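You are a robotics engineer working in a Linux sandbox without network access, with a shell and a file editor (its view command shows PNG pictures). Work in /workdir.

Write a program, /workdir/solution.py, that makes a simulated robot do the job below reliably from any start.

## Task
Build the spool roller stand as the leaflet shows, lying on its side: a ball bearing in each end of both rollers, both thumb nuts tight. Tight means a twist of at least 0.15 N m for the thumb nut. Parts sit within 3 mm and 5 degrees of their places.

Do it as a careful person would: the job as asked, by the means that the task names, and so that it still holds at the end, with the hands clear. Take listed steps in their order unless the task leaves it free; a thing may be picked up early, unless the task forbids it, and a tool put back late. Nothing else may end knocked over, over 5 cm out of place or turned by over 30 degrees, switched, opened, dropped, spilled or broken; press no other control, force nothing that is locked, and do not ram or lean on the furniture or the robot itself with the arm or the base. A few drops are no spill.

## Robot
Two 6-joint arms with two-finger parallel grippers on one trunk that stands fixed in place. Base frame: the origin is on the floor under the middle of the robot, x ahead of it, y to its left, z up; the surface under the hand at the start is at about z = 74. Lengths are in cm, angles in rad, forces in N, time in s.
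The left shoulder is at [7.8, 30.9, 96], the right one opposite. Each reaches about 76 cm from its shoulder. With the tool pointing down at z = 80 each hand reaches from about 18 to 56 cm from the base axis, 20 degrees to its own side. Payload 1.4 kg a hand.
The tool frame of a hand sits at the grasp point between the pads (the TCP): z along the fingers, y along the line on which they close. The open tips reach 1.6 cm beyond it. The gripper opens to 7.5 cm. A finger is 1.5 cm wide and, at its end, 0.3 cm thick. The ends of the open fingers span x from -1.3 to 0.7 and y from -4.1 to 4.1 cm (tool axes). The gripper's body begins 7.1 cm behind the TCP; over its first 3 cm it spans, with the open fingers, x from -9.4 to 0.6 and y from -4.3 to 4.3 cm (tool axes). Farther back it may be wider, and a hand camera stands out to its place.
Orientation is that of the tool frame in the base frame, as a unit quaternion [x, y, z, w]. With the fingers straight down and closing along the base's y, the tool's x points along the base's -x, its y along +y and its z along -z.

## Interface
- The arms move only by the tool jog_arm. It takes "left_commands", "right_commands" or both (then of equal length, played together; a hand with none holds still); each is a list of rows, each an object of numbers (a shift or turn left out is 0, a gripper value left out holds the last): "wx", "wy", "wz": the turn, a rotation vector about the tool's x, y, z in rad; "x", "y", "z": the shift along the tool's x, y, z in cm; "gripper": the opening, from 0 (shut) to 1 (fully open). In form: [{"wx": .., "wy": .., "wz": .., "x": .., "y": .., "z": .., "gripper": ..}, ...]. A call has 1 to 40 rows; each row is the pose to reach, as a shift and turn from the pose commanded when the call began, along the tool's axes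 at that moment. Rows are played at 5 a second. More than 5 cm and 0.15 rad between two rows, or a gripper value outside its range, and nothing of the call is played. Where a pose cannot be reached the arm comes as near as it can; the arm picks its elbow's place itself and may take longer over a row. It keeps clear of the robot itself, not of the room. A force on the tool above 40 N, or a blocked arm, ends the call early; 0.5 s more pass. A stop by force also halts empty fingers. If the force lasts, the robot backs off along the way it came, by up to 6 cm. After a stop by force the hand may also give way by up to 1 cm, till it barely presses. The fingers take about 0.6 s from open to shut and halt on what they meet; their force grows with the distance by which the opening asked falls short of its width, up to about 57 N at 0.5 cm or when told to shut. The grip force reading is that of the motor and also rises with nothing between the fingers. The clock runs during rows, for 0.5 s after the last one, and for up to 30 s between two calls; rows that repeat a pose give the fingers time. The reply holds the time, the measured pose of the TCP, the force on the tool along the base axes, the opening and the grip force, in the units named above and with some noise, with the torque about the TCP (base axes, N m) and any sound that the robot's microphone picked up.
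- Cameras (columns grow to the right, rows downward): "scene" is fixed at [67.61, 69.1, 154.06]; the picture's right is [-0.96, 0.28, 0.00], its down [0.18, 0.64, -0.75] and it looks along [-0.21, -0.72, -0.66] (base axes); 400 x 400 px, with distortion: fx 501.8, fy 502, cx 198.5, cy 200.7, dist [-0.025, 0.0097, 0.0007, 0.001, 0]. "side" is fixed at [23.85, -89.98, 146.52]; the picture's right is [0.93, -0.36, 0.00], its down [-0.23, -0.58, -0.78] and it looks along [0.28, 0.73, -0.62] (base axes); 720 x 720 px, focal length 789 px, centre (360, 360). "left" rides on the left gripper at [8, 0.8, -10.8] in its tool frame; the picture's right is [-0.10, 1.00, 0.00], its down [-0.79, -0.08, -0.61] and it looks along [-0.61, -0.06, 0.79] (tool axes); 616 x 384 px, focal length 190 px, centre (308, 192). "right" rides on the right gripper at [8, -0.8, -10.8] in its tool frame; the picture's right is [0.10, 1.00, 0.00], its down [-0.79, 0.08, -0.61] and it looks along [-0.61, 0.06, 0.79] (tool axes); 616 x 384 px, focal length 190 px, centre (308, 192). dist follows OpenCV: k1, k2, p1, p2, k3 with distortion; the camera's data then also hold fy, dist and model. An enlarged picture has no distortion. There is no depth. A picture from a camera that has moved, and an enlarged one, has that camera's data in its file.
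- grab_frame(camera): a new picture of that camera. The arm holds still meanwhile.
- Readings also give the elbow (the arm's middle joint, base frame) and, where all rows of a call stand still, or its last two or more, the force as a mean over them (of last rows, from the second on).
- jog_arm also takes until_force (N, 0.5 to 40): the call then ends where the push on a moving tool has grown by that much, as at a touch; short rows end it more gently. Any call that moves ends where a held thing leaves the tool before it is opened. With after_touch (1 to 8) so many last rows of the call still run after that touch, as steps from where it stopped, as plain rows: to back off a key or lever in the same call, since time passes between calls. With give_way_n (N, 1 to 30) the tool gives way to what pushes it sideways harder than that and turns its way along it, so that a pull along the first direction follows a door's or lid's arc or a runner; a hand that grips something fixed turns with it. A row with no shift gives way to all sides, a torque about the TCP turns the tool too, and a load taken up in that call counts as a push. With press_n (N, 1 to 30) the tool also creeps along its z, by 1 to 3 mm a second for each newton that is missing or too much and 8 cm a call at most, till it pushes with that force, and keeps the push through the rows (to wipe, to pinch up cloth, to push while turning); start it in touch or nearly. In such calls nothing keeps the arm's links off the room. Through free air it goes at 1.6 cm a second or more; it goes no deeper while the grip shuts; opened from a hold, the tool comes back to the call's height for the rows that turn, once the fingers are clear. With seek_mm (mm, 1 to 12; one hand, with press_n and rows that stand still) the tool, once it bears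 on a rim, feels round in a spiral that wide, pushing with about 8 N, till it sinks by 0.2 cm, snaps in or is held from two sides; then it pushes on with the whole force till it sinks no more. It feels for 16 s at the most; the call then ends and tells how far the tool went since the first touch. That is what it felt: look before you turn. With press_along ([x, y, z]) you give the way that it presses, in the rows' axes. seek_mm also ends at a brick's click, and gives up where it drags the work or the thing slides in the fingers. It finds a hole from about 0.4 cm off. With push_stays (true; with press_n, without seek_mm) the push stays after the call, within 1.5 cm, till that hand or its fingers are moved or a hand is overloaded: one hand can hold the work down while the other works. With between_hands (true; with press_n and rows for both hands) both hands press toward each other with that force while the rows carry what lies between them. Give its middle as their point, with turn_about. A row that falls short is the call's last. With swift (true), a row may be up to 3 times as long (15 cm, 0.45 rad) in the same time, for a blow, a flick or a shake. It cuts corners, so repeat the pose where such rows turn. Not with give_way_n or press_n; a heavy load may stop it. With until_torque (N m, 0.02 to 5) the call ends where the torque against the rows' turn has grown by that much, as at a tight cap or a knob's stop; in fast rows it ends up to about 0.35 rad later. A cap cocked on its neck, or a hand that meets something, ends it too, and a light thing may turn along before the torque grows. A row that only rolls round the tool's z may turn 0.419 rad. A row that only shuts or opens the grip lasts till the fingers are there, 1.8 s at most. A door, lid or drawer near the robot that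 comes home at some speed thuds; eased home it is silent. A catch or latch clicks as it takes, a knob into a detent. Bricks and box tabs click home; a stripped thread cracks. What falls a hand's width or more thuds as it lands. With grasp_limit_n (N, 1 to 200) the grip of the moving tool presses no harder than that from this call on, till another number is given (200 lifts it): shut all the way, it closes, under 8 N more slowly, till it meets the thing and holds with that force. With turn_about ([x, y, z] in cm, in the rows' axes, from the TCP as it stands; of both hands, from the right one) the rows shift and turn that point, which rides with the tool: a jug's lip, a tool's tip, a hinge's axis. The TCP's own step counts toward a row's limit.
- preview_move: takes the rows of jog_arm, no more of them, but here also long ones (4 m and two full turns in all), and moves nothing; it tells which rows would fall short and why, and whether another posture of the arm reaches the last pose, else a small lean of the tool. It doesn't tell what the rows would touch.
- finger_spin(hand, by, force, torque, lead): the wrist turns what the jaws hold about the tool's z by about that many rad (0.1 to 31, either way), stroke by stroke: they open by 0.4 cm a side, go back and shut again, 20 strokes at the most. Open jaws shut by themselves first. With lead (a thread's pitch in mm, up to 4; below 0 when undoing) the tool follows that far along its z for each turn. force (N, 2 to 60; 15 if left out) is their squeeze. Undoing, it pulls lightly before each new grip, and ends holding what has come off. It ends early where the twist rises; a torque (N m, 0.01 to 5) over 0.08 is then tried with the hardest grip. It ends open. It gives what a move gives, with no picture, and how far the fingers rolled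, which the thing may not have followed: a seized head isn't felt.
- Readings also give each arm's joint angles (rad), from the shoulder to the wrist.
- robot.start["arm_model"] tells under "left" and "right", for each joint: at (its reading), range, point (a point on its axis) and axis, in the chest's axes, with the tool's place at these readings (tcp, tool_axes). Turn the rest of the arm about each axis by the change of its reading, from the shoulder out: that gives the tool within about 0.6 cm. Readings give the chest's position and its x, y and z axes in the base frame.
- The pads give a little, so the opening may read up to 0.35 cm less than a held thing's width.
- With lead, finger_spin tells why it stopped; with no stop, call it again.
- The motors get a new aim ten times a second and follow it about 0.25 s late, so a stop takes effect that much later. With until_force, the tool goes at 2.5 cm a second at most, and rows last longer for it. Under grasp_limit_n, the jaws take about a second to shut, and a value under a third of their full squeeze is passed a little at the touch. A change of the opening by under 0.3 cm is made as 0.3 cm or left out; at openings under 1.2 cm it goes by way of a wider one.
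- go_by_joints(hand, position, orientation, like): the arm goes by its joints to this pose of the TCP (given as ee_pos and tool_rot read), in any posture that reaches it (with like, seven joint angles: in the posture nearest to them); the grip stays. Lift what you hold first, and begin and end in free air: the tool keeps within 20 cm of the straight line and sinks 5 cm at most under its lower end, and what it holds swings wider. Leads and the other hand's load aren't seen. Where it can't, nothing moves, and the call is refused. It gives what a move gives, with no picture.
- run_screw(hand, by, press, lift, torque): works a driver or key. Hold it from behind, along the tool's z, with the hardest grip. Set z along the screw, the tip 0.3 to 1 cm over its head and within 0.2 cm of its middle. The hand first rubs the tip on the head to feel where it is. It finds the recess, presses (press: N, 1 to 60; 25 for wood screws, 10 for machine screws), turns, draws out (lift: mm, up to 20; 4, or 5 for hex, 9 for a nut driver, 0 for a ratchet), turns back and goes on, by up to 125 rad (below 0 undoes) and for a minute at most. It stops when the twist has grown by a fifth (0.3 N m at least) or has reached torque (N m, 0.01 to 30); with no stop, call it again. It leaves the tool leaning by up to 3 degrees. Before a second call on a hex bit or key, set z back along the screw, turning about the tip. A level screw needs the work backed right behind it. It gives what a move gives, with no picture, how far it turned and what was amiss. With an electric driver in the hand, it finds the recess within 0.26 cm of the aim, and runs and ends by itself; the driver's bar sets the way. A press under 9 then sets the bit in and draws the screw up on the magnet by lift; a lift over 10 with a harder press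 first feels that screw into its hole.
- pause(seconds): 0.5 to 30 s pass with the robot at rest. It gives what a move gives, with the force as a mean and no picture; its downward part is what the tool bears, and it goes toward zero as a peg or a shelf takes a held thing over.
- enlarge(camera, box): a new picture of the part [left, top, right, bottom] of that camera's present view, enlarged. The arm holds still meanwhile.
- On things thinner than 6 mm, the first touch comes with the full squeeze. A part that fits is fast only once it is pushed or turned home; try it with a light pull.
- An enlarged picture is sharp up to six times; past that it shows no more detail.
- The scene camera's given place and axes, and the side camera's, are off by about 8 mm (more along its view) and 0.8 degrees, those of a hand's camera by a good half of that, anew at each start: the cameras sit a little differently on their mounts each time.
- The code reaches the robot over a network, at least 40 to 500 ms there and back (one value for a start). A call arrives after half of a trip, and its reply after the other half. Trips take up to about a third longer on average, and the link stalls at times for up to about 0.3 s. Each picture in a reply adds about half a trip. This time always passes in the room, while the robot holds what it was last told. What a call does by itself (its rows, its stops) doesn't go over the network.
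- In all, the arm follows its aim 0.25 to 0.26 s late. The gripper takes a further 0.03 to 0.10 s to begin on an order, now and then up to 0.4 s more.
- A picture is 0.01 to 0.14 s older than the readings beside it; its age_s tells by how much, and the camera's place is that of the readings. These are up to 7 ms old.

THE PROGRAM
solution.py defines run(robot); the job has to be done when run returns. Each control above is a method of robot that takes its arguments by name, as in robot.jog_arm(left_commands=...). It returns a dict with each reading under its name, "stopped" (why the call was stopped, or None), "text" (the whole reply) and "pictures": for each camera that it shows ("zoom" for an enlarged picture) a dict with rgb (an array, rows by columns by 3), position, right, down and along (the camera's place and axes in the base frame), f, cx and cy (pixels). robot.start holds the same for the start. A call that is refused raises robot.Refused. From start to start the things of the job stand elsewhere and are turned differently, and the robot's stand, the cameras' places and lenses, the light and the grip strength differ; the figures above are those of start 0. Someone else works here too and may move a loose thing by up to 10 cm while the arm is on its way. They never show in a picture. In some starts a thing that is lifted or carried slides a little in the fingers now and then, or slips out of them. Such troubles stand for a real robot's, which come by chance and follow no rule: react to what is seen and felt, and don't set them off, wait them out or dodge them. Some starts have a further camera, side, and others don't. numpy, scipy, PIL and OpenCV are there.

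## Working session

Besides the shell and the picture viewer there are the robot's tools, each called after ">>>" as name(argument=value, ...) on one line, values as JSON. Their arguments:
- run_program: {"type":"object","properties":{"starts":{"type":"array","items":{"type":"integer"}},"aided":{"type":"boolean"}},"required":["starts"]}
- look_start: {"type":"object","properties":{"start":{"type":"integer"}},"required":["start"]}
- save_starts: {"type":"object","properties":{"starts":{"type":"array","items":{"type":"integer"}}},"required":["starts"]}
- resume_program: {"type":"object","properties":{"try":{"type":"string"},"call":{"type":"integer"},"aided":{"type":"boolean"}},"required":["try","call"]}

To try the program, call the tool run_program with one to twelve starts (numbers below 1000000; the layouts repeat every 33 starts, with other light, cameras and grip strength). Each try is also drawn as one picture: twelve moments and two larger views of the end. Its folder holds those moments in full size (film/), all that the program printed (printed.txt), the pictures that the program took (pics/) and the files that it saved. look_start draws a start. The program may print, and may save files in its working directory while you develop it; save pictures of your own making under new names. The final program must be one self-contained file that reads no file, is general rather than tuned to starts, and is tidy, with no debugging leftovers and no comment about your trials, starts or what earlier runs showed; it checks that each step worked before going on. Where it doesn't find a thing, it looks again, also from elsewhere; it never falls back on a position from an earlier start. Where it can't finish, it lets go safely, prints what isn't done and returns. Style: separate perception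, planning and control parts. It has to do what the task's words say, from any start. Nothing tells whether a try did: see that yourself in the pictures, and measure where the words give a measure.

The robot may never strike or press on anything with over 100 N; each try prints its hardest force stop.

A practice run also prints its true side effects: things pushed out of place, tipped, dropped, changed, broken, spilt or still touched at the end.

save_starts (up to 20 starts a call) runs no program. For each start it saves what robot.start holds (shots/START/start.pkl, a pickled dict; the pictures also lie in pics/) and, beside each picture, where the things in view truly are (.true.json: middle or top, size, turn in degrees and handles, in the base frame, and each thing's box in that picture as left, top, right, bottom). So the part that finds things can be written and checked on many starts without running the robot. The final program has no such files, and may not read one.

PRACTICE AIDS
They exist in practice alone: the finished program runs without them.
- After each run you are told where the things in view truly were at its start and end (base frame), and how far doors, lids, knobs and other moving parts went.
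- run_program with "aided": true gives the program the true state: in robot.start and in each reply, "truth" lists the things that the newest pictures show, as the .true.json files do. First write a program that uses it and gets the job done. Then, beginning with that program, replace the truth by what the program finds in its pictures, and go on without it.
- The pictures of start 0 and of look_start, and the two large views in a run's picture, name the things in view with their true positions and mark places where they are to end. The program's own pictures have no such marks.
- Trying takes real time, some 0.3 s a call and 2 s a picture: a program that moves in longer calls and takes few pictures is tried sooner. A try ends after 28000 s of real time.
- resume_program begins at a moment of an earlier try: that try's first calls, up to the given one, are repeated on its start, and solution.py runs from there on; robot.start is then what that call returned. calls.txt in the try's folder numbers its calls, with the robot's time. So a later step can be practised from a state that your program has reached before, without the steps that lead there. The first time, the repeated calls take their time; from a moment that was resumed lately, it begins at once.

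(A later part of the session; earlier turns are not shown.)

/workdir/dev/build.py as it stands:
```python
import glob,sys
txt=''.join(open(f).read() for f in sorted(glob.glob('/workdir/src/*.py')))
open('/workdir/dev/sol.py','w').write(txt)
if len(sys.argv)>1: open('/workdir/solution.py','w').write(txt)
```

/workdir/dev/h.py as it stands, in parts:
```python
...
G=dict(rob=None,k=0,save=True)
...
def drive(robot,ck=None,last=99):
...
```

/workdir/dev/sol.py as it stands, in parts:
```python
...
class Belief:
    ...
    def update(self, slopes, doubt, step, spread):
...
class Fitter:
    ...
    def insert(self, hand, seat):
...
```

```bash
cd /workdir && cat > solution.py <<'EOF'
import sys; sys.path.insert(0,'/workdir/dev')
import h as H
def run(robot):
    H.G.update(save='bad',dump='bad')
    H.drive(robot)
EOF
python3 dev/build.py && wc -l src/*.py && cat /tmp/p1.txt | tail -30
```

```text
   114 src/a_base.py
   407 src/b_shapes.py
    91 src/b_zchain.py
   257 src/c_vision.py
   196 src/d_belief.py
   245 src/e_eye.py
   402 src/f_plan.py
    97 src/g_arm.py
   120 src/h_cell.py
   155 src/i_scout.py
   269 src/j_fitter.py
   142 src/k_nuts.py
    72 src/l_job.py
  2567 total
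0 ax 2.5 (33,2,90) 0.0 | | r 0.8 h60 t30 s160 nut 0.4@20 | l 0.7 h60 t30 s160 relay[ 44. -20.] 18s
1 ax 0.1 (35,-3,90) 0.5 | | r 0.7 h60 t30 s160 nut 0.5@20 | l 0.8 h60 t30 s160 nut 0.8@30 14s
2 ax 0.0 (33,-8,90) 0.3 | | r 0.7 h60 t30 s160 nut 0.4@20 | l 0.9 h60 t30 s160 nut 0.9@40 14s
3 ax 0.2 (33,-2,98) 0.2 | | r 0.8 h60 t30 s160 nut 1.5@40 | l 0.9 h60 t30 s160 nut 0.8@30 14s
4 ax 0.0 (33,-8,105) 1.0 | | r 0.9 h60 t30 s160 nut 0.5@20 | l 1.1 h50 t40 s160 nut 1.3@40 13s
5 ax 0.2 (33,11,75) 1.6 | | r 1.1 h50 t40 s160 nut 0.7@30 | l 0.8 h60 t20 s160 relay[ 40. -14.] 17s
6 ax 0.3 (39,0,90) 0.1 | | r 0.8 h60 t30 s160 nut 0.6@30 | l 0.8 h60 t30 s160 nut 1.0@40 14s
7 ax 0.0 (33,-3,82) 0.0 | | r 0.9 h60 t30 s160 nut 0.4@20 | l 0.9 h50 t30 s160 nut 2.4@40 14s
8 ax 0.1 (42,0,90) 0.3 | | r 0.8 h60 t30 s160 nut 0.4@20 | l 0.8 h60 t30 s160 nut 0.4@20 15s
9 ax 0.1 (33,-3,82) 0.1 | | r 0.8 h60 t30 s160 nut 0.4@20 | l 0.9 h50 t30 s160 nut 1.2@40 15s
10 ax 0.0 (34,2,90) 0.0 | | r 0.8 h60 t30 s160 nut 0.4@20 | l 0.7 h60 t30 s160 nut 0.4@20 13s
11 ax 0.1 (33,-6,105) 0.6 | | r 0.9 h60 t30 s160 nut 1.3@20 | l 1.0 h50 t30 s160 nut 1.7@40 12s
12 ax 0.0 (38,0,90) 0.0 | | r 0.8 h60 t30 s160 nut 0.4@20 | l 0.8 h60 t30 s160 nut 0.4@20 12s
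13 ax 0.0 (33,-7,90) 0.2 | | r 0.9 h50 t30 s160 nut 0.9@30 | l 0.9 h60 t30 s160 nut 1.5@40 14s
14 ax 0.0 (48,2,105) 1.2 | side 3.8 | r 1.2 h60 t30 s130 nut 0.9@30 | l 1.1 h50 t30 s160 nut 0.9@30 11s
15 ax 0.0 (35,-3,82) 0.0 | | r 0.8 h60 t30 s160 nut 0.4@20 | l 0.7 h60 t30 s160 nut 0.5@30 14s
16 ax 0.0 (45,-1,82) 0.5 | | r 0.9 h60 t30 s160 nut 0.4@20 | l 0.8 h60 t30 s160 nut 0.5@30 12s
```

```bash
cd /workdir && cat dev/h.py
```

```text
"""dev harness: overlays, logging, checkpoints, repl"""
import sys,os,time,pickle,traceback,glob,io,contextlib
import numpy as np, cv2
import sol as S
np.set_printoptions(precision=2,suppress=True,linewidth=200)
class Rob:
    def __init__(s,r): s.r=r; s.start=r.start; s.n=0; s.t=0; s.truth={}; s.last=None; s.note(r.start)
    def note(s,rep):
        s.t=rep.get('t',s.t); s.last=rep
        if rep.get('truth'):
            s.tr=rep['truth']
            for t in s.tr:
                old=s.truth.setdefault(t['name'],[]); c=np.array(t['centre'])
                if t['foot_top_z'][0]<75.7 and not any(S.norm(c-o)<1.2 for o in old):
                    old.append(c)
                    if s.n: print(f"   NEW [{s.n}] {t['name']} {t['centre']} y{t['yaw']:.0f} t{t['tilt']}")
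    def __getattr__(s,k):
        f=getattr(s.r,k)
        if k=='Refused' or not callable(f): return f
        def g(**kw):
            s.n+=1; rep=f(**kw); s.note(rep)
            odd=[l for l in rep['text'].split('\n') if l.strip() and not l.startswith(('stops so far','stopped in','left_','right_','chest','t:','left joints allow','right joints allow','truth'))]
            if k not in('enlarge','grab_frame') and (odd or G.get('text')): print(f'   [{s.n}] {k}:',' | '.join(odd) if not G.get('text') else rep['text'].replace('\n',' | '))
            if rep.get('stopped'): print(f'   [{s.n}] {k} STOPPED:',rep['stopped'])
            return rep
        return g
G=dict(rob=None,k=0,save=True)
def base(pic):
    return np.clip(pic.rgb*165,0,255).astype(np.uint8)[...,::-1].copy()
def draw(im,pic,shape,where,blockers=(),col=None):
    m=S.measure_edges(shape,where,pic,0.05,blockers)
    if m is None: return im
    px=S.outline_in(pic,shape,where,blockers).pixels
    for o,f,p in zip(m[0],m[1],px):
        c=col or ((0,255,0) if f and abs(o)<max(1,.4*m[-1][0]) else (255,0,255))
        cv2.circle(im,tuple(int(v) for v in np.round(p)),1,c,-1)
    return im
def pack(P): return dict(rgb=np.clip(P.rgb*150+.5,0,255).astype(np.uint8),pose=P.pose,f=P.f,centre=P.centre,blockers=P.blockers)
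def unpack(d):
    p=d['pose']; P=S.Picture(dict(rgb=d['rgb'],position=p[:3,3],right=p[:3,0],down=p[:3,1],along=p[:3,2],f=d['f'],cx=d['centre'][0]+.5,cy=d['centre'][1]+.5),np.ones(3)/150)
    P.blockers=d['blockers']; return P
def loadfit(path):
    shape,pics,guess,doubt,blockers,F=Un(open(path,'rb')).load()
    return shape,[unpack(d) for d in pics],guess,doubt,blockers,F
_find=S.find_shape
def find(shape,pics,guess,doubt,blockers=(),*a,**k):
    F=_find(shape,pics,guess,doubt,blockers,*a,**k)
    rob=G['rob']; G['k']+=1
    d=S.difference(guess,F.pose)
    if G.get('verbose',True): print(f"   fit {G['k']:3d} [{rob.n}] {shape.name[:10]:10s} {F.matched.sum():3d}/{len(F.matched):3d} at {F.pose[:3,3]} d {d[:3]} {d[3:]/S.DEG} sd {np.sqrt(np.diag(doubt))[:3]}")
    if G.get('dump') and (G['dump']=='all' or not F.good()):
        os.makedirs('f',exist_ok=True)
        with open(f"f/{G['k']:03d}.pkl",'wb') as f: Pk(f).dump((shape,[pack(P) for P in pics],guess,doubt,blockers,F))
    if G['save'] is True or (G['save']=='bad' and not F.good(0.7)):
        os.makedirs('f',exist_ok=True)
        for j,P in enumerate(pics):
            if P.f<200 and not G.get('wide'): continue
            cv2.imwrite(f"f/{G['k']:03d}{'_%d'%j if j else ''}_{shape.name.split()[0]}.jpg",draw(base(P),P,shape,F.pose,blockers))
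    return F
S.find_shape=find
def wrap_robot(robot):
    G['rob']=Rob(robot); return G['rob']
class Pk(pickle.Pickler):
    def persistent_id(s,o):
        if isinstance(o,Rob): return 'rob'
        for k in ('PLATE','SIDE_PLATE','AXLE_PLATE','BEARING','ROLLER','BRACE','NUT'):
            if o is getattr(S,k): return k
class Un(pickle.Unpickler):
    def find_class(s,m,n):
        if n=='Refused': return G['rob'].Refused if G['rob'] else ZeroDivisionError
        return super().find_class(m,n)
    def persistent_load(s,k): return G['rob'] if k=='rob' else getattr(S,k)
def save(obj,name):
    with open(f'ck_{name}.pkl','wb') as f: Pk(f).dump((obj,G['rob'].n,G['k']))
    print(f"== checkpoint {name} call {G['rob'].n} t={G['rob'].t} cpu={time.process_time():.0f}")
def load(path):
    obj,n,k=Un(open(path,'rb')).load()
    if G['rob'] is not None: G['rob'].n=n
    G['k']=k
    return obj
def report(b,truth=None,votes={}):
    for t in b.things:
        e=''
        if truth:
            c=[u for u in truth if t.shape.name in u['name']]
            if c:
                u=min(c,key=lambda u:np.hypot(*(np.array(u['centre'][:2])-t.place[:2]))); e=f"err {t.place[:2]-u['centre'][:2]} {S.wrap(S.heading(t.pose)/S.DEG-u['yaw'],180) if t.shape.symmetry else 0:.1f}"
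        print(t.shape.name.ljust(12),t.place,'%.0f'%(S.heading(t.pose)/S.DEG),votes.get(t),e)
    for h in S.HANDS: print(h,(b.errors[h][:3]*1000).round(0).tolist(),b.errors[h][3:,:3].round(2).tolist(),(b.errors[h][3:,3:]*1000).round(0).tolist())
def repl(env,limit=900):
    t0=time.time()
    while time.time()-t0<limit:
        fs=sorted(glob.glob('/workdir/cmd/*.py'))
        if not fs: os.system('sleep 0.3'); continue
        code=open(fs[0]).read(); os.remove(fs[0]); out=io.StringIO()
        if code.strip()=='quit': return
        with contextlib.redirect_stdout(out):
            try: exec(code,env)
            except BaseException: print(traceback.format_exc())
        open(fs[0][:-3]+'.tmp','w').write(out.getvalue()); os.rename(fs[0][:-3]+'.tmp',fs[0][:-3]+'.out'); t0=time.time()
def tr(names,tag=''):
    out=[]
    for t in G['rob'].tr:
        if any(n in t['name'] for n in names): out.append(f"{t['name'].split()[-1] if 'plate' not in t['name'] else t['name']} {t['centre']} y{t['yaw']:.0f} t{t['tilt']} z{t['foot_top_z']}")
    print('   TRUTH',tag,' | '.join(out))
def shot(name,cam='side',pts=None,r=9):
    """enlarged outside view"""
    rob=G['rob']; pics=rob.start['pictures'] if cam in rob.start.get('pictures',{}) else None
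    os.makedirs('f',exist_ok=True); G['k']+=1
    d=G.setdefault('cam_'+cam,None) or rob.grab_frame(camera=cam)['pictures'][cam]; G['cam_'+cam]=d
    P=S.Picture(d,np.ones(3)); c=P.project(np.array(pts,float)); h=max(r*P.f/S.norm(P.pose[:3,3]-pts),P.size[0]/12)
    c=np.clip(c,h,P.size-h)
    im=rob.enlarge(camera=cam,box=[float(v) for v in np.r_[c-h,c+h]])['pictures']['zoom']['rgb']
    cv2.imwrite(f"f/{G['k']:03d}_{name}.jpg",im[...,::-1])
@contextlib.contextmanager
def logged():
    with open('log.txt','w',buffering=1) as f, contextlib.redirect_stdout(f):
        try: yield
        except Exception: print(traceback.format_exc())
    print(open('log.txt').read()[-100:])
MM=np.array([10,10,10,57.3,57.3,57.3])
def patch(cls,name,after=None,before=None):
    f=getattr(cls,name)
    def g(self,*a,**k):
        if before: before(self,*a,**k)
        r=f(self,*a,**k)
        if after: after(self,r,*a,**k)
        return r
    setattr(cls,name,g)
def rd(cell,h): r=cell.arms[h].reply; return f"F{r[h+'_force']} w{r[h+'_width']}"
def instrument():
    F,C,N=S.Fitter,S.Cell,S.Spinner; n=lambda:f"[{G['rob'].n}]"
    patch(F,'pick',before=lambda s,h,t,hold:print(f"  pick {n()} {t.shape.name} {h} at {t.place} tilt {S.tilt_of(t.pose@hold.tool)/S.DEG:.0f} course {S.course_of(t.pose@hold.tool)/S.DEG:.0f} cost {hold.cost:.1f}"))
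    patch(C,'reach_for',after=lambda s,r,h,t,hold,rise:print('   pick miss',S.difference(t.pose@hold.tool,s.tool(h))*MM,rd(s,h)))
    patch(F,'pick',after=lambda s,r,h,t,hold:print('   in hand',S.difference(S.inv(hold.tool),s.belief.loads[h].pose)*MM,rd(s.cell,h)))
    patch(F,'measure',after=lambda s,r,h,seat,*a:print('   offset',n(),s.offset(h,seat)*MM))
    patch(F,'lower',after=lambda s,r,h,seat,st,a,b,step:print(f'   lowered {b:.2f}',s.offset(h,seat)*MM,rd(s.cell,h)))
    patch(F,'set_down',before=lambda s,h,goal,*a:print('  set down',[(g[:2,3],round(S.heading(g)/S.DEG)) for g in goal[:1]]))
    patch(S.Eye,'part_on_stand',after=lambda s,r,shape,*a:print('   on stand',shape.name,None if r is None else r*MM))
    def stroke(s,r,h,end,start,centre,angle,*a):
        t=[t for t in getattr(G['rob'],'tr',[]) if 'nut' in t['name'] and t['centre'][2]>80]; t=min(t,key=lambda t:S.norm(t['centre']-s.axle(end,9)),default=None)
        print(f"   stroke {n()} {h} {angle/S.DEG:.0f} tilt {S.tilt_of(start)/S.DEG:.0f} twist {r:.2f} counted {s.counted[end]:.2f} seen {s.seen[end]:.2f}",t and (t['foot_top_z'],t['yaw']),s.belief.stand.place[:2],'%.0f'%(S.heading(s.belief.stand.pose)/S.DEG))
    patch(N,'stroke',after=stroke)
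    def rec(s,regrasp):
        print('  RECOVER',n(),regrasp)
        try: cv2.imwrite(f"f/{G['k']:03d}_trouble.jpg",G['rob'].grab_frame(camera='scene')['pictures']['scene']['rgb'][...,::-1])
        except Exception as e: print(e)
    patch(S.Job,'recover',before=rec)
    def tinit(s,*a): Exception.__init__(s,*a); print('  TROUBLE',n(),type(s).__name__,*a,'<',' '.join(f.name for f in traceback.extract_stack()[-2:-9:-1] if f.name!='g'))
    S.Trouble.__init__=tinit
    patch(S.Scout,'search',before=lambda s,shape:(print('  search',n(),shape.name,s.belief.last_seen[shape]),near_truth(shape.name.split()[-1])))
    patch(S.Scout,'settle',after=lambda s,r,t:s.surveyed and print('  found',t.shape.name,t.place))
    patch(C,'forget',before=lambda s,t:print('  forget',n(),t.shape.name,t.place))
    patch(S.Scout,'find_stand',after=lambda s,r:print('  stand at',n(),s.belief.stand.place,'%.0f'%(S.heading(s.belief.stand.pose)/S.DEG)))
def near_truth(name):
    rob=G['rob']
    print('   truth:',[(t['centre'],t['tilt']) for t in getattr(rob,'tr',[]) if name in t['name']])
def drive(robot,ck=None,last=99):
    with logged():
        os.makedirs('f',exist_ok=True); rob=wrap_robot(robot); instrument()
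        job,first=load(ck) if ck else (S.Job(rob),0)
        for k,(name,step) in enumerate(job.steps()):
            if not first<=k<=last: continue
            save((job,k),f'{k:02d}'); print('STEP',k,name)
            job.attempt(step)
            if k==0: report(job.belief,robot.start.get('truth'),job.scout.votes)
        job.clear_hands()
        save((job,last+1),'end'); print('DONE')
```

```bash
cd /workdir && cat src/k_nuts.py src/l_job.py src/g_arm.py src/h_cell.py
```

```text
# ======================================================================================
# The job: the thumb nuts
# ======================================================================================

class Spinner:
    """Starts a thumb nut, runs it down and tightens it, stroke by stroke, while the other hand steadies the stand."""
    OPENING = 2 * Nut.radius + 1.2
    NEARLY_HOME = 0.085           # a nut has to be this near its seat to count as tight
    SHORT_STROKE = 70 * DEG
    PRESS = 0.6                   # aiming so far below the nut makes its thread take
    TIGHT = 0.15                  # the twist, in N m, that the hands have to feel beyond that of a free nut

    def __init__(self, cell, fitter):
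        self.cell, self.belief, self.planner, self.fitter = cell, cell.belief, cell.planner, fitter
        self.counted = dict.fromkeys(ENDS, Nut.start)      # each nut's height by its turns
        self.seen = dict.fromkeys(ENDS, Nut.start)         # and by its looks

    def axle(self, end, height):
        return apply(self.belief.stand.pose, (end * Plate.pitch, 0, height))

    def height(self, end):
        return max(self.counted[end], self.seen[end] - 0.12, Nut.seat)

    def nut_pose(self, end):
        return pose((end * Plate.pitch, 0, max(self.seen[end], Nut.seat)))

    def fasten(self, end):
        cell, stand = self.cell, self.belief.stand
        _, hold, sweep = self.planner.teamwork(stand.pose, end)
        if sweep is None:
            self.fitter.settled = None
            raise Trouble("the hands cannot work on the stand together")
        hand, helper = sweep.hand, OTHER[sweep.hand]
        seat = seated(NUT, end, Nut.seat, Nut.start - Nut.seat)
        self.fitter.seat = replace(seat, pose=shifted(seat.pose, UP * seat.release))
        self.fitter.put_aside(helper)
        if not self.belief.loads[hand] and not stand.shape.has(NUT, self.nut_pose(end)):
            self.fetch(hand, seat, stand.pose @ hold.tool)
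        cell.park(hand)
        self.steady(helper, hold)
        if self.belief.loads[hand]:
            self.start(hand, end, seat)
        self.run_home(end, sweep)
        cell.withdraw(hand)
        cell.park(hand)
        cell.withdraw(helper)

    def fetch(self, hand, seat, partner):
        """Takes up a nut, at a tilt that leaves a long first stroke beside the other hand."""
        goal = seat.goal(self.belief.stand)
        holds = [replace(hold, cost=self.planner.sweep(hand, goal[:3, 3], [tilt_of(hold.tool)], partner)[0])
                 for hold in HOLDS[NUT][::2]]
        self.fitter.fetch(NUT, lambda nut: self.planner.transfer(nut, goal, seat.rises, holds, [hand]))

    def steady(self, hand, hold):
        """Takes the side plate by one end, and presses the stand lightly on the bench."""
        self.cell.reach_for(hand, self.belief.stand, hold, 3.5)
        self.cell.shut(hand, hold.width, SIDE_PLATE.name)
        self.cell.rise(hand, -0.3)
        self.belief.arm_pushed(hand)
        self.belief.loosen(self.belief.stand, 0.2, 0.02)

    def start(self, hand, end, seat):
        """Puts the nut in the fingers on its axle, and gives it its first stroke."""
        cell, load, stand = self.cell, self.belief.loads[hand], self.belief.stand
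        self.counted[end] = self.seen[end] = Nut.start
        _, sweep = self.planner.sweep(hand, self.axle(end, Nut.start), [tilt_of(inv(load.pose))], cell.tool(OTHER[hand]))
        if sweep is None:
            raise Trouble("the thumb nut cannot be turned as it is held")
        turn = sweep.first - course_of(stand.pose @ inv(load.pose))
        seat = replace(seat, pose=seat.pose @ pose(rotation=rot_z(turn)))
        self.fitter.approach(hand, seat)
        self.fitter.line_up(hand, seat)
        start = shifted(cell.tool(hand), UP * (seat.release - self.fitter.offset(hand, seat)[2]))
        cell.slide(hand, start, 0.2)
        self.belief.loads[hand] = None
        stand.shape = stand.shape.plus(NUT, self.nut_pose(end))
        self.stroke(hand, end, start, apply(start, load.pose[:3, 3]), sweep.span)

    def run_home(self, end, sweep):
        """Turns the nut till the fingers have twice met a firm twist; the last strokes are short."""
        free, firm = [], 0
        for _ in range(int(2 * np.pi * (self.height(end) - Nut.seat) / Nut.lead / sweep.span) + 10):
            to_go = 2 * np.pi * (self.height(end) - Nut.seat) / Nut.lead
            angle = min(max(to_go - 30 * DEG, self.SHORT_STROKE), sweep.span)
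            start, centre = self.wind_back(end, replace(sweep, first=sweep.last + angle))
            twist = self.stroke(sweep.hand, end, start, centre, angle)
            if self.height(end) > Nut.seat + self.NEARLY_HOME:
                free.append(twist)
            else:
                firm = firm + 1 if twist > self.TIGHT + np.median(free[-5:] or [0.05]) else 0
            if firm == 2:
                return
        raise Trouble("the thumb nut does not get tight")

    def wind_back(self, end, sweep):
        """Opens the fingers and takes them round to where a stroke begins; gives the tool's pose and its pivot."""
        cell, hand, arm = self.cell, sweep.hand, self.cell.arms[sweep.hand]
        target = nut_tool(self.axle(end, self.height(end)), sweep.first, sweep.tilt)
        if not arm.squeezing:
            cell.travel(hand, shifted(target, 2 * UP), self.OPENING)
        elif not arm.arrive(self.planner.way_back(hand, target, self.axle(end, 0)), [KEEP, self.OPENING], 0.6):
            raise Trouble(f"the {hand} arm was held up")
        self.look(hand, end)
        for _ in range(2):
            target = nut_tool(self.axle(end, self.height(end)), sweep.first, sweep.tilt)
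            if norm(apply(target, FINGERTIPS) - apply(cell.tool(hand), FINGERTIPS)) > 0.22:
                cell.nudge(hand, target, gain=0.6)
        start, centre = cell.tool(hand), self.axle(end, self.height(end) + 0.9)
        return start, centre + start[:3, 1] * ((start[:3, 3] - centre) @ start[:3, 1])

    def stroke(self, hand, end, start, centre, angle):
        """Closes the fingers on the nut, presses and turns it; gives the twist between the hands at the end."""
        arm, short = self.cell.arms[hand], self.height(end) < Nut.seat + self.NEARLY_HOME / 2
        advance = Nut.lead * angle / (2 * np.pi)
        low = shifted(start, -UP * (0.1 if short else self.PRESS))
        path = np.vstack([self.planner.eased(hand, np.array([start] * 4 + [blend(start, low, 0.5), low])),
                          self.planner.arc(hand, low, centre, angle, 0.08 if short else 0.135, advance)])
        whole = arm.follow(path, arm.lag, [0] if arm.squeezing else [2 * Nut.radius + 0.2, 0])
        self.belief.arm_pushed(hand)
        self.cell.check_grip(hand, 2 * Nut.radius, NUT.name)
        if not whole:
            raise Trouble(f"the {hand} arm was held up")
        self.counted[end] -= advance
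        self.seen[end] -= advance
        return (arm.twist - float(arm.reply[OTHER[hand] + "_moment"][2])) / 2

    def look(self, hand, end):
        """Finds the stand, and how far the nut has got; one that is well on its thread cannot have gone."""
        eye, stand, seat = self.cell.eyes[hand], self.belief.stand, self.nut_pose(end)
        self.belief.loosen(stand, 0.1, 0.015)
        picture = eye.close_up(stand)
        self.cell.locate(hand, stand, 0, 0, [picture])
        step = eye.part_on_stand(NUT, seat, picture)
        if step is not None and abs(step[2]) < 0.4:
            self.seen[end] += 0.3 * (seat[2, 3] + step[2] - self.seen[end])
        elif self.height(end) > Nut.start - 0.15:
            stand.shape = stand.shape.without(NUT, seat)
            self.belief.lose(NUT, stand.pose @ seat)
            raise Missing("the thumb nut does not show on its axle")


# ======================================================================================
# The job: the steps of the leaflet
# ======================================================================================

class Job:
    TRIES = 7

    def __init__(self, robot):
        self.cell = Cell(robot)
        self.belief = self.cell.belief
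        self.scout = Scout(self.cell)
        self.fitter = Fitter(self.cell, self.scout)
        self.spinner = Spinner(self.cell, self.fitter)
        self.mishaps = (Trouble, robot.Refused, np.linalg.LinAlgError)

    def steps(self):
        yield "finding the parts", self.scout.survey
        yield "setting out the axle plate", self.set_out
        for seat in SEATS:
            yield f"fitting a {seat.shape.name}", functools.partial(self.fitter.fit, seat)
        for end in ENDS:
            yield "fastening a thumb nut", functools.partial(self.spinner.fasten, end)

    def set_out(self):
        self.scout.restock()
        self.fitter.settle_stand()

    def attempt(self, step):
        """Does a step; after a mishap it takes stock and tries again."""
        for count in range(self.TRIES):
            try:
                if count:
                    self.recover(regrasp=count % 3 == 0)
                return step()
            except self.mishaps:
                if count == self.TRIES - 1:
                    raise

    def recover(self, regrasp):
        for hand in HANDS:
            self.cell.withdraw(hand)
        if not self.scout.surveyed:
            return
        if self.belief.stand:
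            self.fitter.inspect()
            self.scout.find_stand()
        self.set_out()
        for hand, load in self.belief.loads.items():
            if regrasp and load and load.shape is not BRACE:
                self.fitter.put_aside(hand)

    def clear_hands(self):
        """Puts down whatever the hands still hold, and takes them away from the work."""
        for move, hand in itertools.product((self.cell.withdraw, self.fitter.put_aside, self.cell.park), HANDS):
            with contextlib.suppress(*self.mishaps):
                move(hand)

    def build(self):
        steps = list(self.steps())
        for index, (_, step) in enumerate(steps):
            try:
                self.attempt(step)
            except self.mishaps as mishap:
                print(f"Stopped because {mishap}. Not done: {', '.join(name for name, _ in steps[index:])}.")
                break
        self.clear_hands()


def run(robot):
    Job(robot).build()


# ======================================================================================
# Control: one arm and its gripper
# ======================================================================================

KEEP = np.nan                     # as an opening: the fingers stay as they are


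class Arm:
    """Plays paths of joint angles, leading each joint by what its friction held it back at the last arrival."""
    ROW_KEYS = ("x", "y", "z", "wx", "wy", "wz")
    ROWS_PER_CALL = 40

    def __init__(self, robot, hand, belief):
        self.robot, self.hand, self.belief = robot, hand, belief
        self.chain = belief.chains[hand]
        self.command = tool_reading(robot.start, hand)
        self.lead = self.lag = np.array([0.001, 0.003, 0.006, -0.011, 0.006, 0.01])
        self.reply = robot.start
        self.squeezing = False

    @property
    def joints(self):
        return self.belief.joints[self.hand]

    @property
    def width(self):
        return self.belief.openings[self.hand]

    @property
    def twist(self):
        """The torque on the tool about the vertical."""
        return float(self.reply[self.hand + "_moment"][2])

    def take_reply(self, reply):
        self.reply = reply
        self.belief.arm_moved(self.hand, self.chain.inverse(tool_reading(reply, self.hand), self.joints)[0])
        self.belief.openings[self.hand] = float(reply[self.hand + "_width"])

    def check_load(self):
        load = self.belief.loads[self.hand]
        if load and self.width < max(load.width - 0.5, load.width / 2):
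            self.belief.loads[self.hand] = None
            self.belief.lose(load.shape, self.belief.tool(self.hand) @ load.pose)
            raise Trouble(f"the {load.shape.name} has left the fingers")

    def send(self, commands, openings=KEEP):
        """Plays commanded poses, each with its opening of the fingers; tells whether all of them were played."""
        steps = self.in_small_steps(commands, np.broadcast_to(openings, len(commands)))
        for first in range(0, len(steps), self.ROWS_PER_CALL):
            chunk = steps[first:first + self.ROWS_PER_CALL]
            rows = [self.row(*step) for step in chunk]
            self.take_reply(self.robot.jog_arm(**{self.hand + "_commands": rows}))
            cut_short = self.reply["stopped"] or "out of reach" in self.reply["text"]
            self.command = tool_reading(self.reply, self.hand) if cut_short else chunk[-1][0]
            self.check_load()
            if cut_short:
                return False
        return True

    def row(self, command, opening):
        row = dict(zip(self.ROW_KEYS, map(float, difference(self.command, command))))
        if not np.isnan(opening):
            row["gripper"] = float(np.clip(opening / FULL_OPENING, 0, 1))
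            self.squeezing = opening == 0
        return row

    def in_small_steps(self, commands, openings):
        steps = []
        for (before, after), opening in zip(itertools.pairwise([self.command, *commands]), openings):
            change = difference(before, after)
            count = int(max(norm(change[:3]) / 4.6, norm(change[3:]) / 0.145)) + 1
            steps += [(blend(before, after, k / count), opening) for k in range(1, count + 1)]
        return steps

    def follow(self, path, lead, openings=()):
        """Plays joint angles; the fingers take the openings row by row, and keep the last one."""
        aims = np.clip(np.vstack([path, path[-1]]) + lead, self.chain.low + 0.002, self.chain.high - 0.002)
        return self.send(self.chain.forward(aims), np.r_[openings, np.full(len(aims), KEEP)][:len(aims)])

    def arrive(self, path, openings=(), gain=1.0):
        """Follows a path that ends in free air, and learns how far the joints stay behind."""
        if not self.follow(path, self.lead, openings):
            return False
        lag = self.lead + path[-1] - self.joints
        if lag[3] > 0.035 and self.joints[3] > self.chain.high[3] - 0.2:
            self.chain.high[3] = self.joints[3]
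            return False
        if np.abs(lag).max() > 0.05:
            return False
        self.lag, self.lead = lag, self.lead + (lag - self.lead) * [gain, gain, gain, gain, 1, 1]
        return True

    def grip(self, *openings):
        """Moves the fingers alone, through these openings."""
        return self.send([self.command] * len(openings), openings)


# ======================================================================================
# Control: both hands together
# ======================================================================================

class Cell:
    """Both hands with their eyes, and the small moves that every step is made of."""

    def __init__(self, robot):
        self.belief = Belief(robot.start)
        self.bench = BenchMap()
        self.planner = Planner(self.belief, self.bench)
        self.arms = {hand: Arm(robot, hand, self.belief) for hand in HANDS}
        self.eyes = {hand: Eye(robot, hand, self.belief) for hand in HANDS}

    def tool(self, hand):
        return self.belief.tool(hand)

    def travel(self, hand, target, opening=KEEP):
        """Goes to a pose over all the parts; the fingers take the opening once they are clear."""
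        for _ in range(3):
            rise, rest = self.planner.route(hand, target)
            if self.arms[hand].arrive(np.vstack([rise, rest]), [KEEP] * (len(rise) + 1) + [opening]):
                return
        raise Trouble(f"the {hand} arm did not get to its place")

    def nudge(self, hand, target, point=FINGERTIPS, gain=1.0):
        if not self.arms[hand].arrive(self.planner.correction(hand, target, point), gain=gain):
            raise Trouble(f"the {hand} arm was held up")

    def slide(self, hand, target, step=1.0, start=None):
        arm = self.arms[hand]
        return arm.follow(self.planner.line(hand, target, step, start), arm.lag)

    def rise(self, hand, height, step=0.5):
        self.slide(hand, shifted(self.tool(hand), UP * height), step)

    def shut(self, hand, width, name):
        """Closes the fingers on something that wide."""
        self.arms[hand].grip(*[width + 0.2] * 2, *[0] * 4)
        self.check_grip(hand, width, name)

    def check_grip(self, hand, width, name):
        if not -0.45 < self.arms[hand].width - width < 0.25:
            raise Trouble(f"the fingers missed the {name}")

    def let_go(self, hand):
        arm = self.arms[hand]
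        self.belief.loads[hand] = None
        arm.grip(*[arm.width + 0.5] * 4, *[arm.width + 1.2] * 2)
        self.belief.arm_pushed(hand)

    def withdraw(self, hand):
        """Frees the fingers of anything but a load, and raises the hand above the parts."""
        if self.arms[hand].squeezing and not self.belief.loads[hand]:
            self.let_go(hand)
        self.slide(hand, self.planner.lifted(hand, self.tool(hand)), 1.0)

    def park(self, hand):
        """Takes the hand out of the other one's way; a load stays well over the bench."""
        side = SIDES[hand]
        place = pose((25, side * 46, 97), tool_rotation(side * 30 * DEG, 10 * DEG))
        if self.belief.loads[hand]:
            tilt = np.clip(tilt_of(self.tool(hand)), 0, 40 * DEG)
            place = self.planner.lifted(hand, pose((42, side * 38, BENCH), tool_rotation(0, tilt)))
        if norm(self.tool(hand)[:3, 3] - place[:3, 3]) > 4:
            self.travel(hand, place)

    def look_from(self, hand, view):
        """A wide picture from this pose of the tool."""
        self.park(OTHER[hand])
        view = self.planner.lifted(hand, view)
        if norm(difference(self.tool(hand), view)) > 1.5:
            self.travel(hand, view)
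        return self.eyes[hand].snap()

    def finds(self, hand, thing, pictures=None):
        """Looks at a thing, and once more if it does not show at first."""
        if self.eyes[hand].locate(thing, pictures):
            return True
        self.belief.arm_pushed(hand)
        self.belief.loosen(thing, 0.5, 0.08)
        return self.eyes[hand].locate(thing)

    def locate(self, hand, thing, shift, turn, pictures=None):
        """Looks at a thing that may have moved by about so much; a loose part that has gone is forgotten."""
        self.belief.loosen(thing, shift, turn)
        if not self.finds(hand, thing, pictures):
            self.forget(thing)
            raise Missing(f"the {thing.shape.name} is not where it was")

    def forget(self, thing):
        if thing is not self.belief.stand:
            self.belief.remove(thing)
            self.belief.lose(thing.shape, thing.pose)

    def review(self, hand, picture, near):
        """Forgets the loose parts around a place that are no longer there; tells whether all still are."""
        around = [thing for thing in self.belief.things if thing is not self.belief.stand
                  and norm(thing.place[:2] - near[:2]) < 20 and self.eyes[hand].share_in_view(thing) > 0.8]
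        gone = [thing for thing in around if not self.finds(hand, thing, [picture])]
        for thing in gone:
            self.forget(thing)
        return not gone

    def come_down(self, hand, target, opening=KEEP):
        """Travels to a pose over the bench, after a look whether anything around there has been moved."""
        self.travel(hand, self.planner.lifted(hand, target), opening)
        if not self.review(hand, self.eyes[hand].snap(), target[:3, 3]):
            raise Missing("a part is not where it was")
        self.travel(hand, target)

    def reach_for(self, hand, thing, hold, rise):
        """Brings the open fingers down around a thing, looking at it on the way."""
        self.come_down(hand, shifted(thing.pose @ hold.tool, UP * rise), hold.opening)
        self.locate(hand, thing, 0.2, 0.02)
        self.nudge(hand, shifted(thing.pose @ hold.tool, UP * (rise - 0.9)))
        self.rise(hand, (thing.pose @ hold.tool)[2, 3] - self.tool(hand)[2, 3])
        self.locate(hand, thing, 0.05, 0.01)
```

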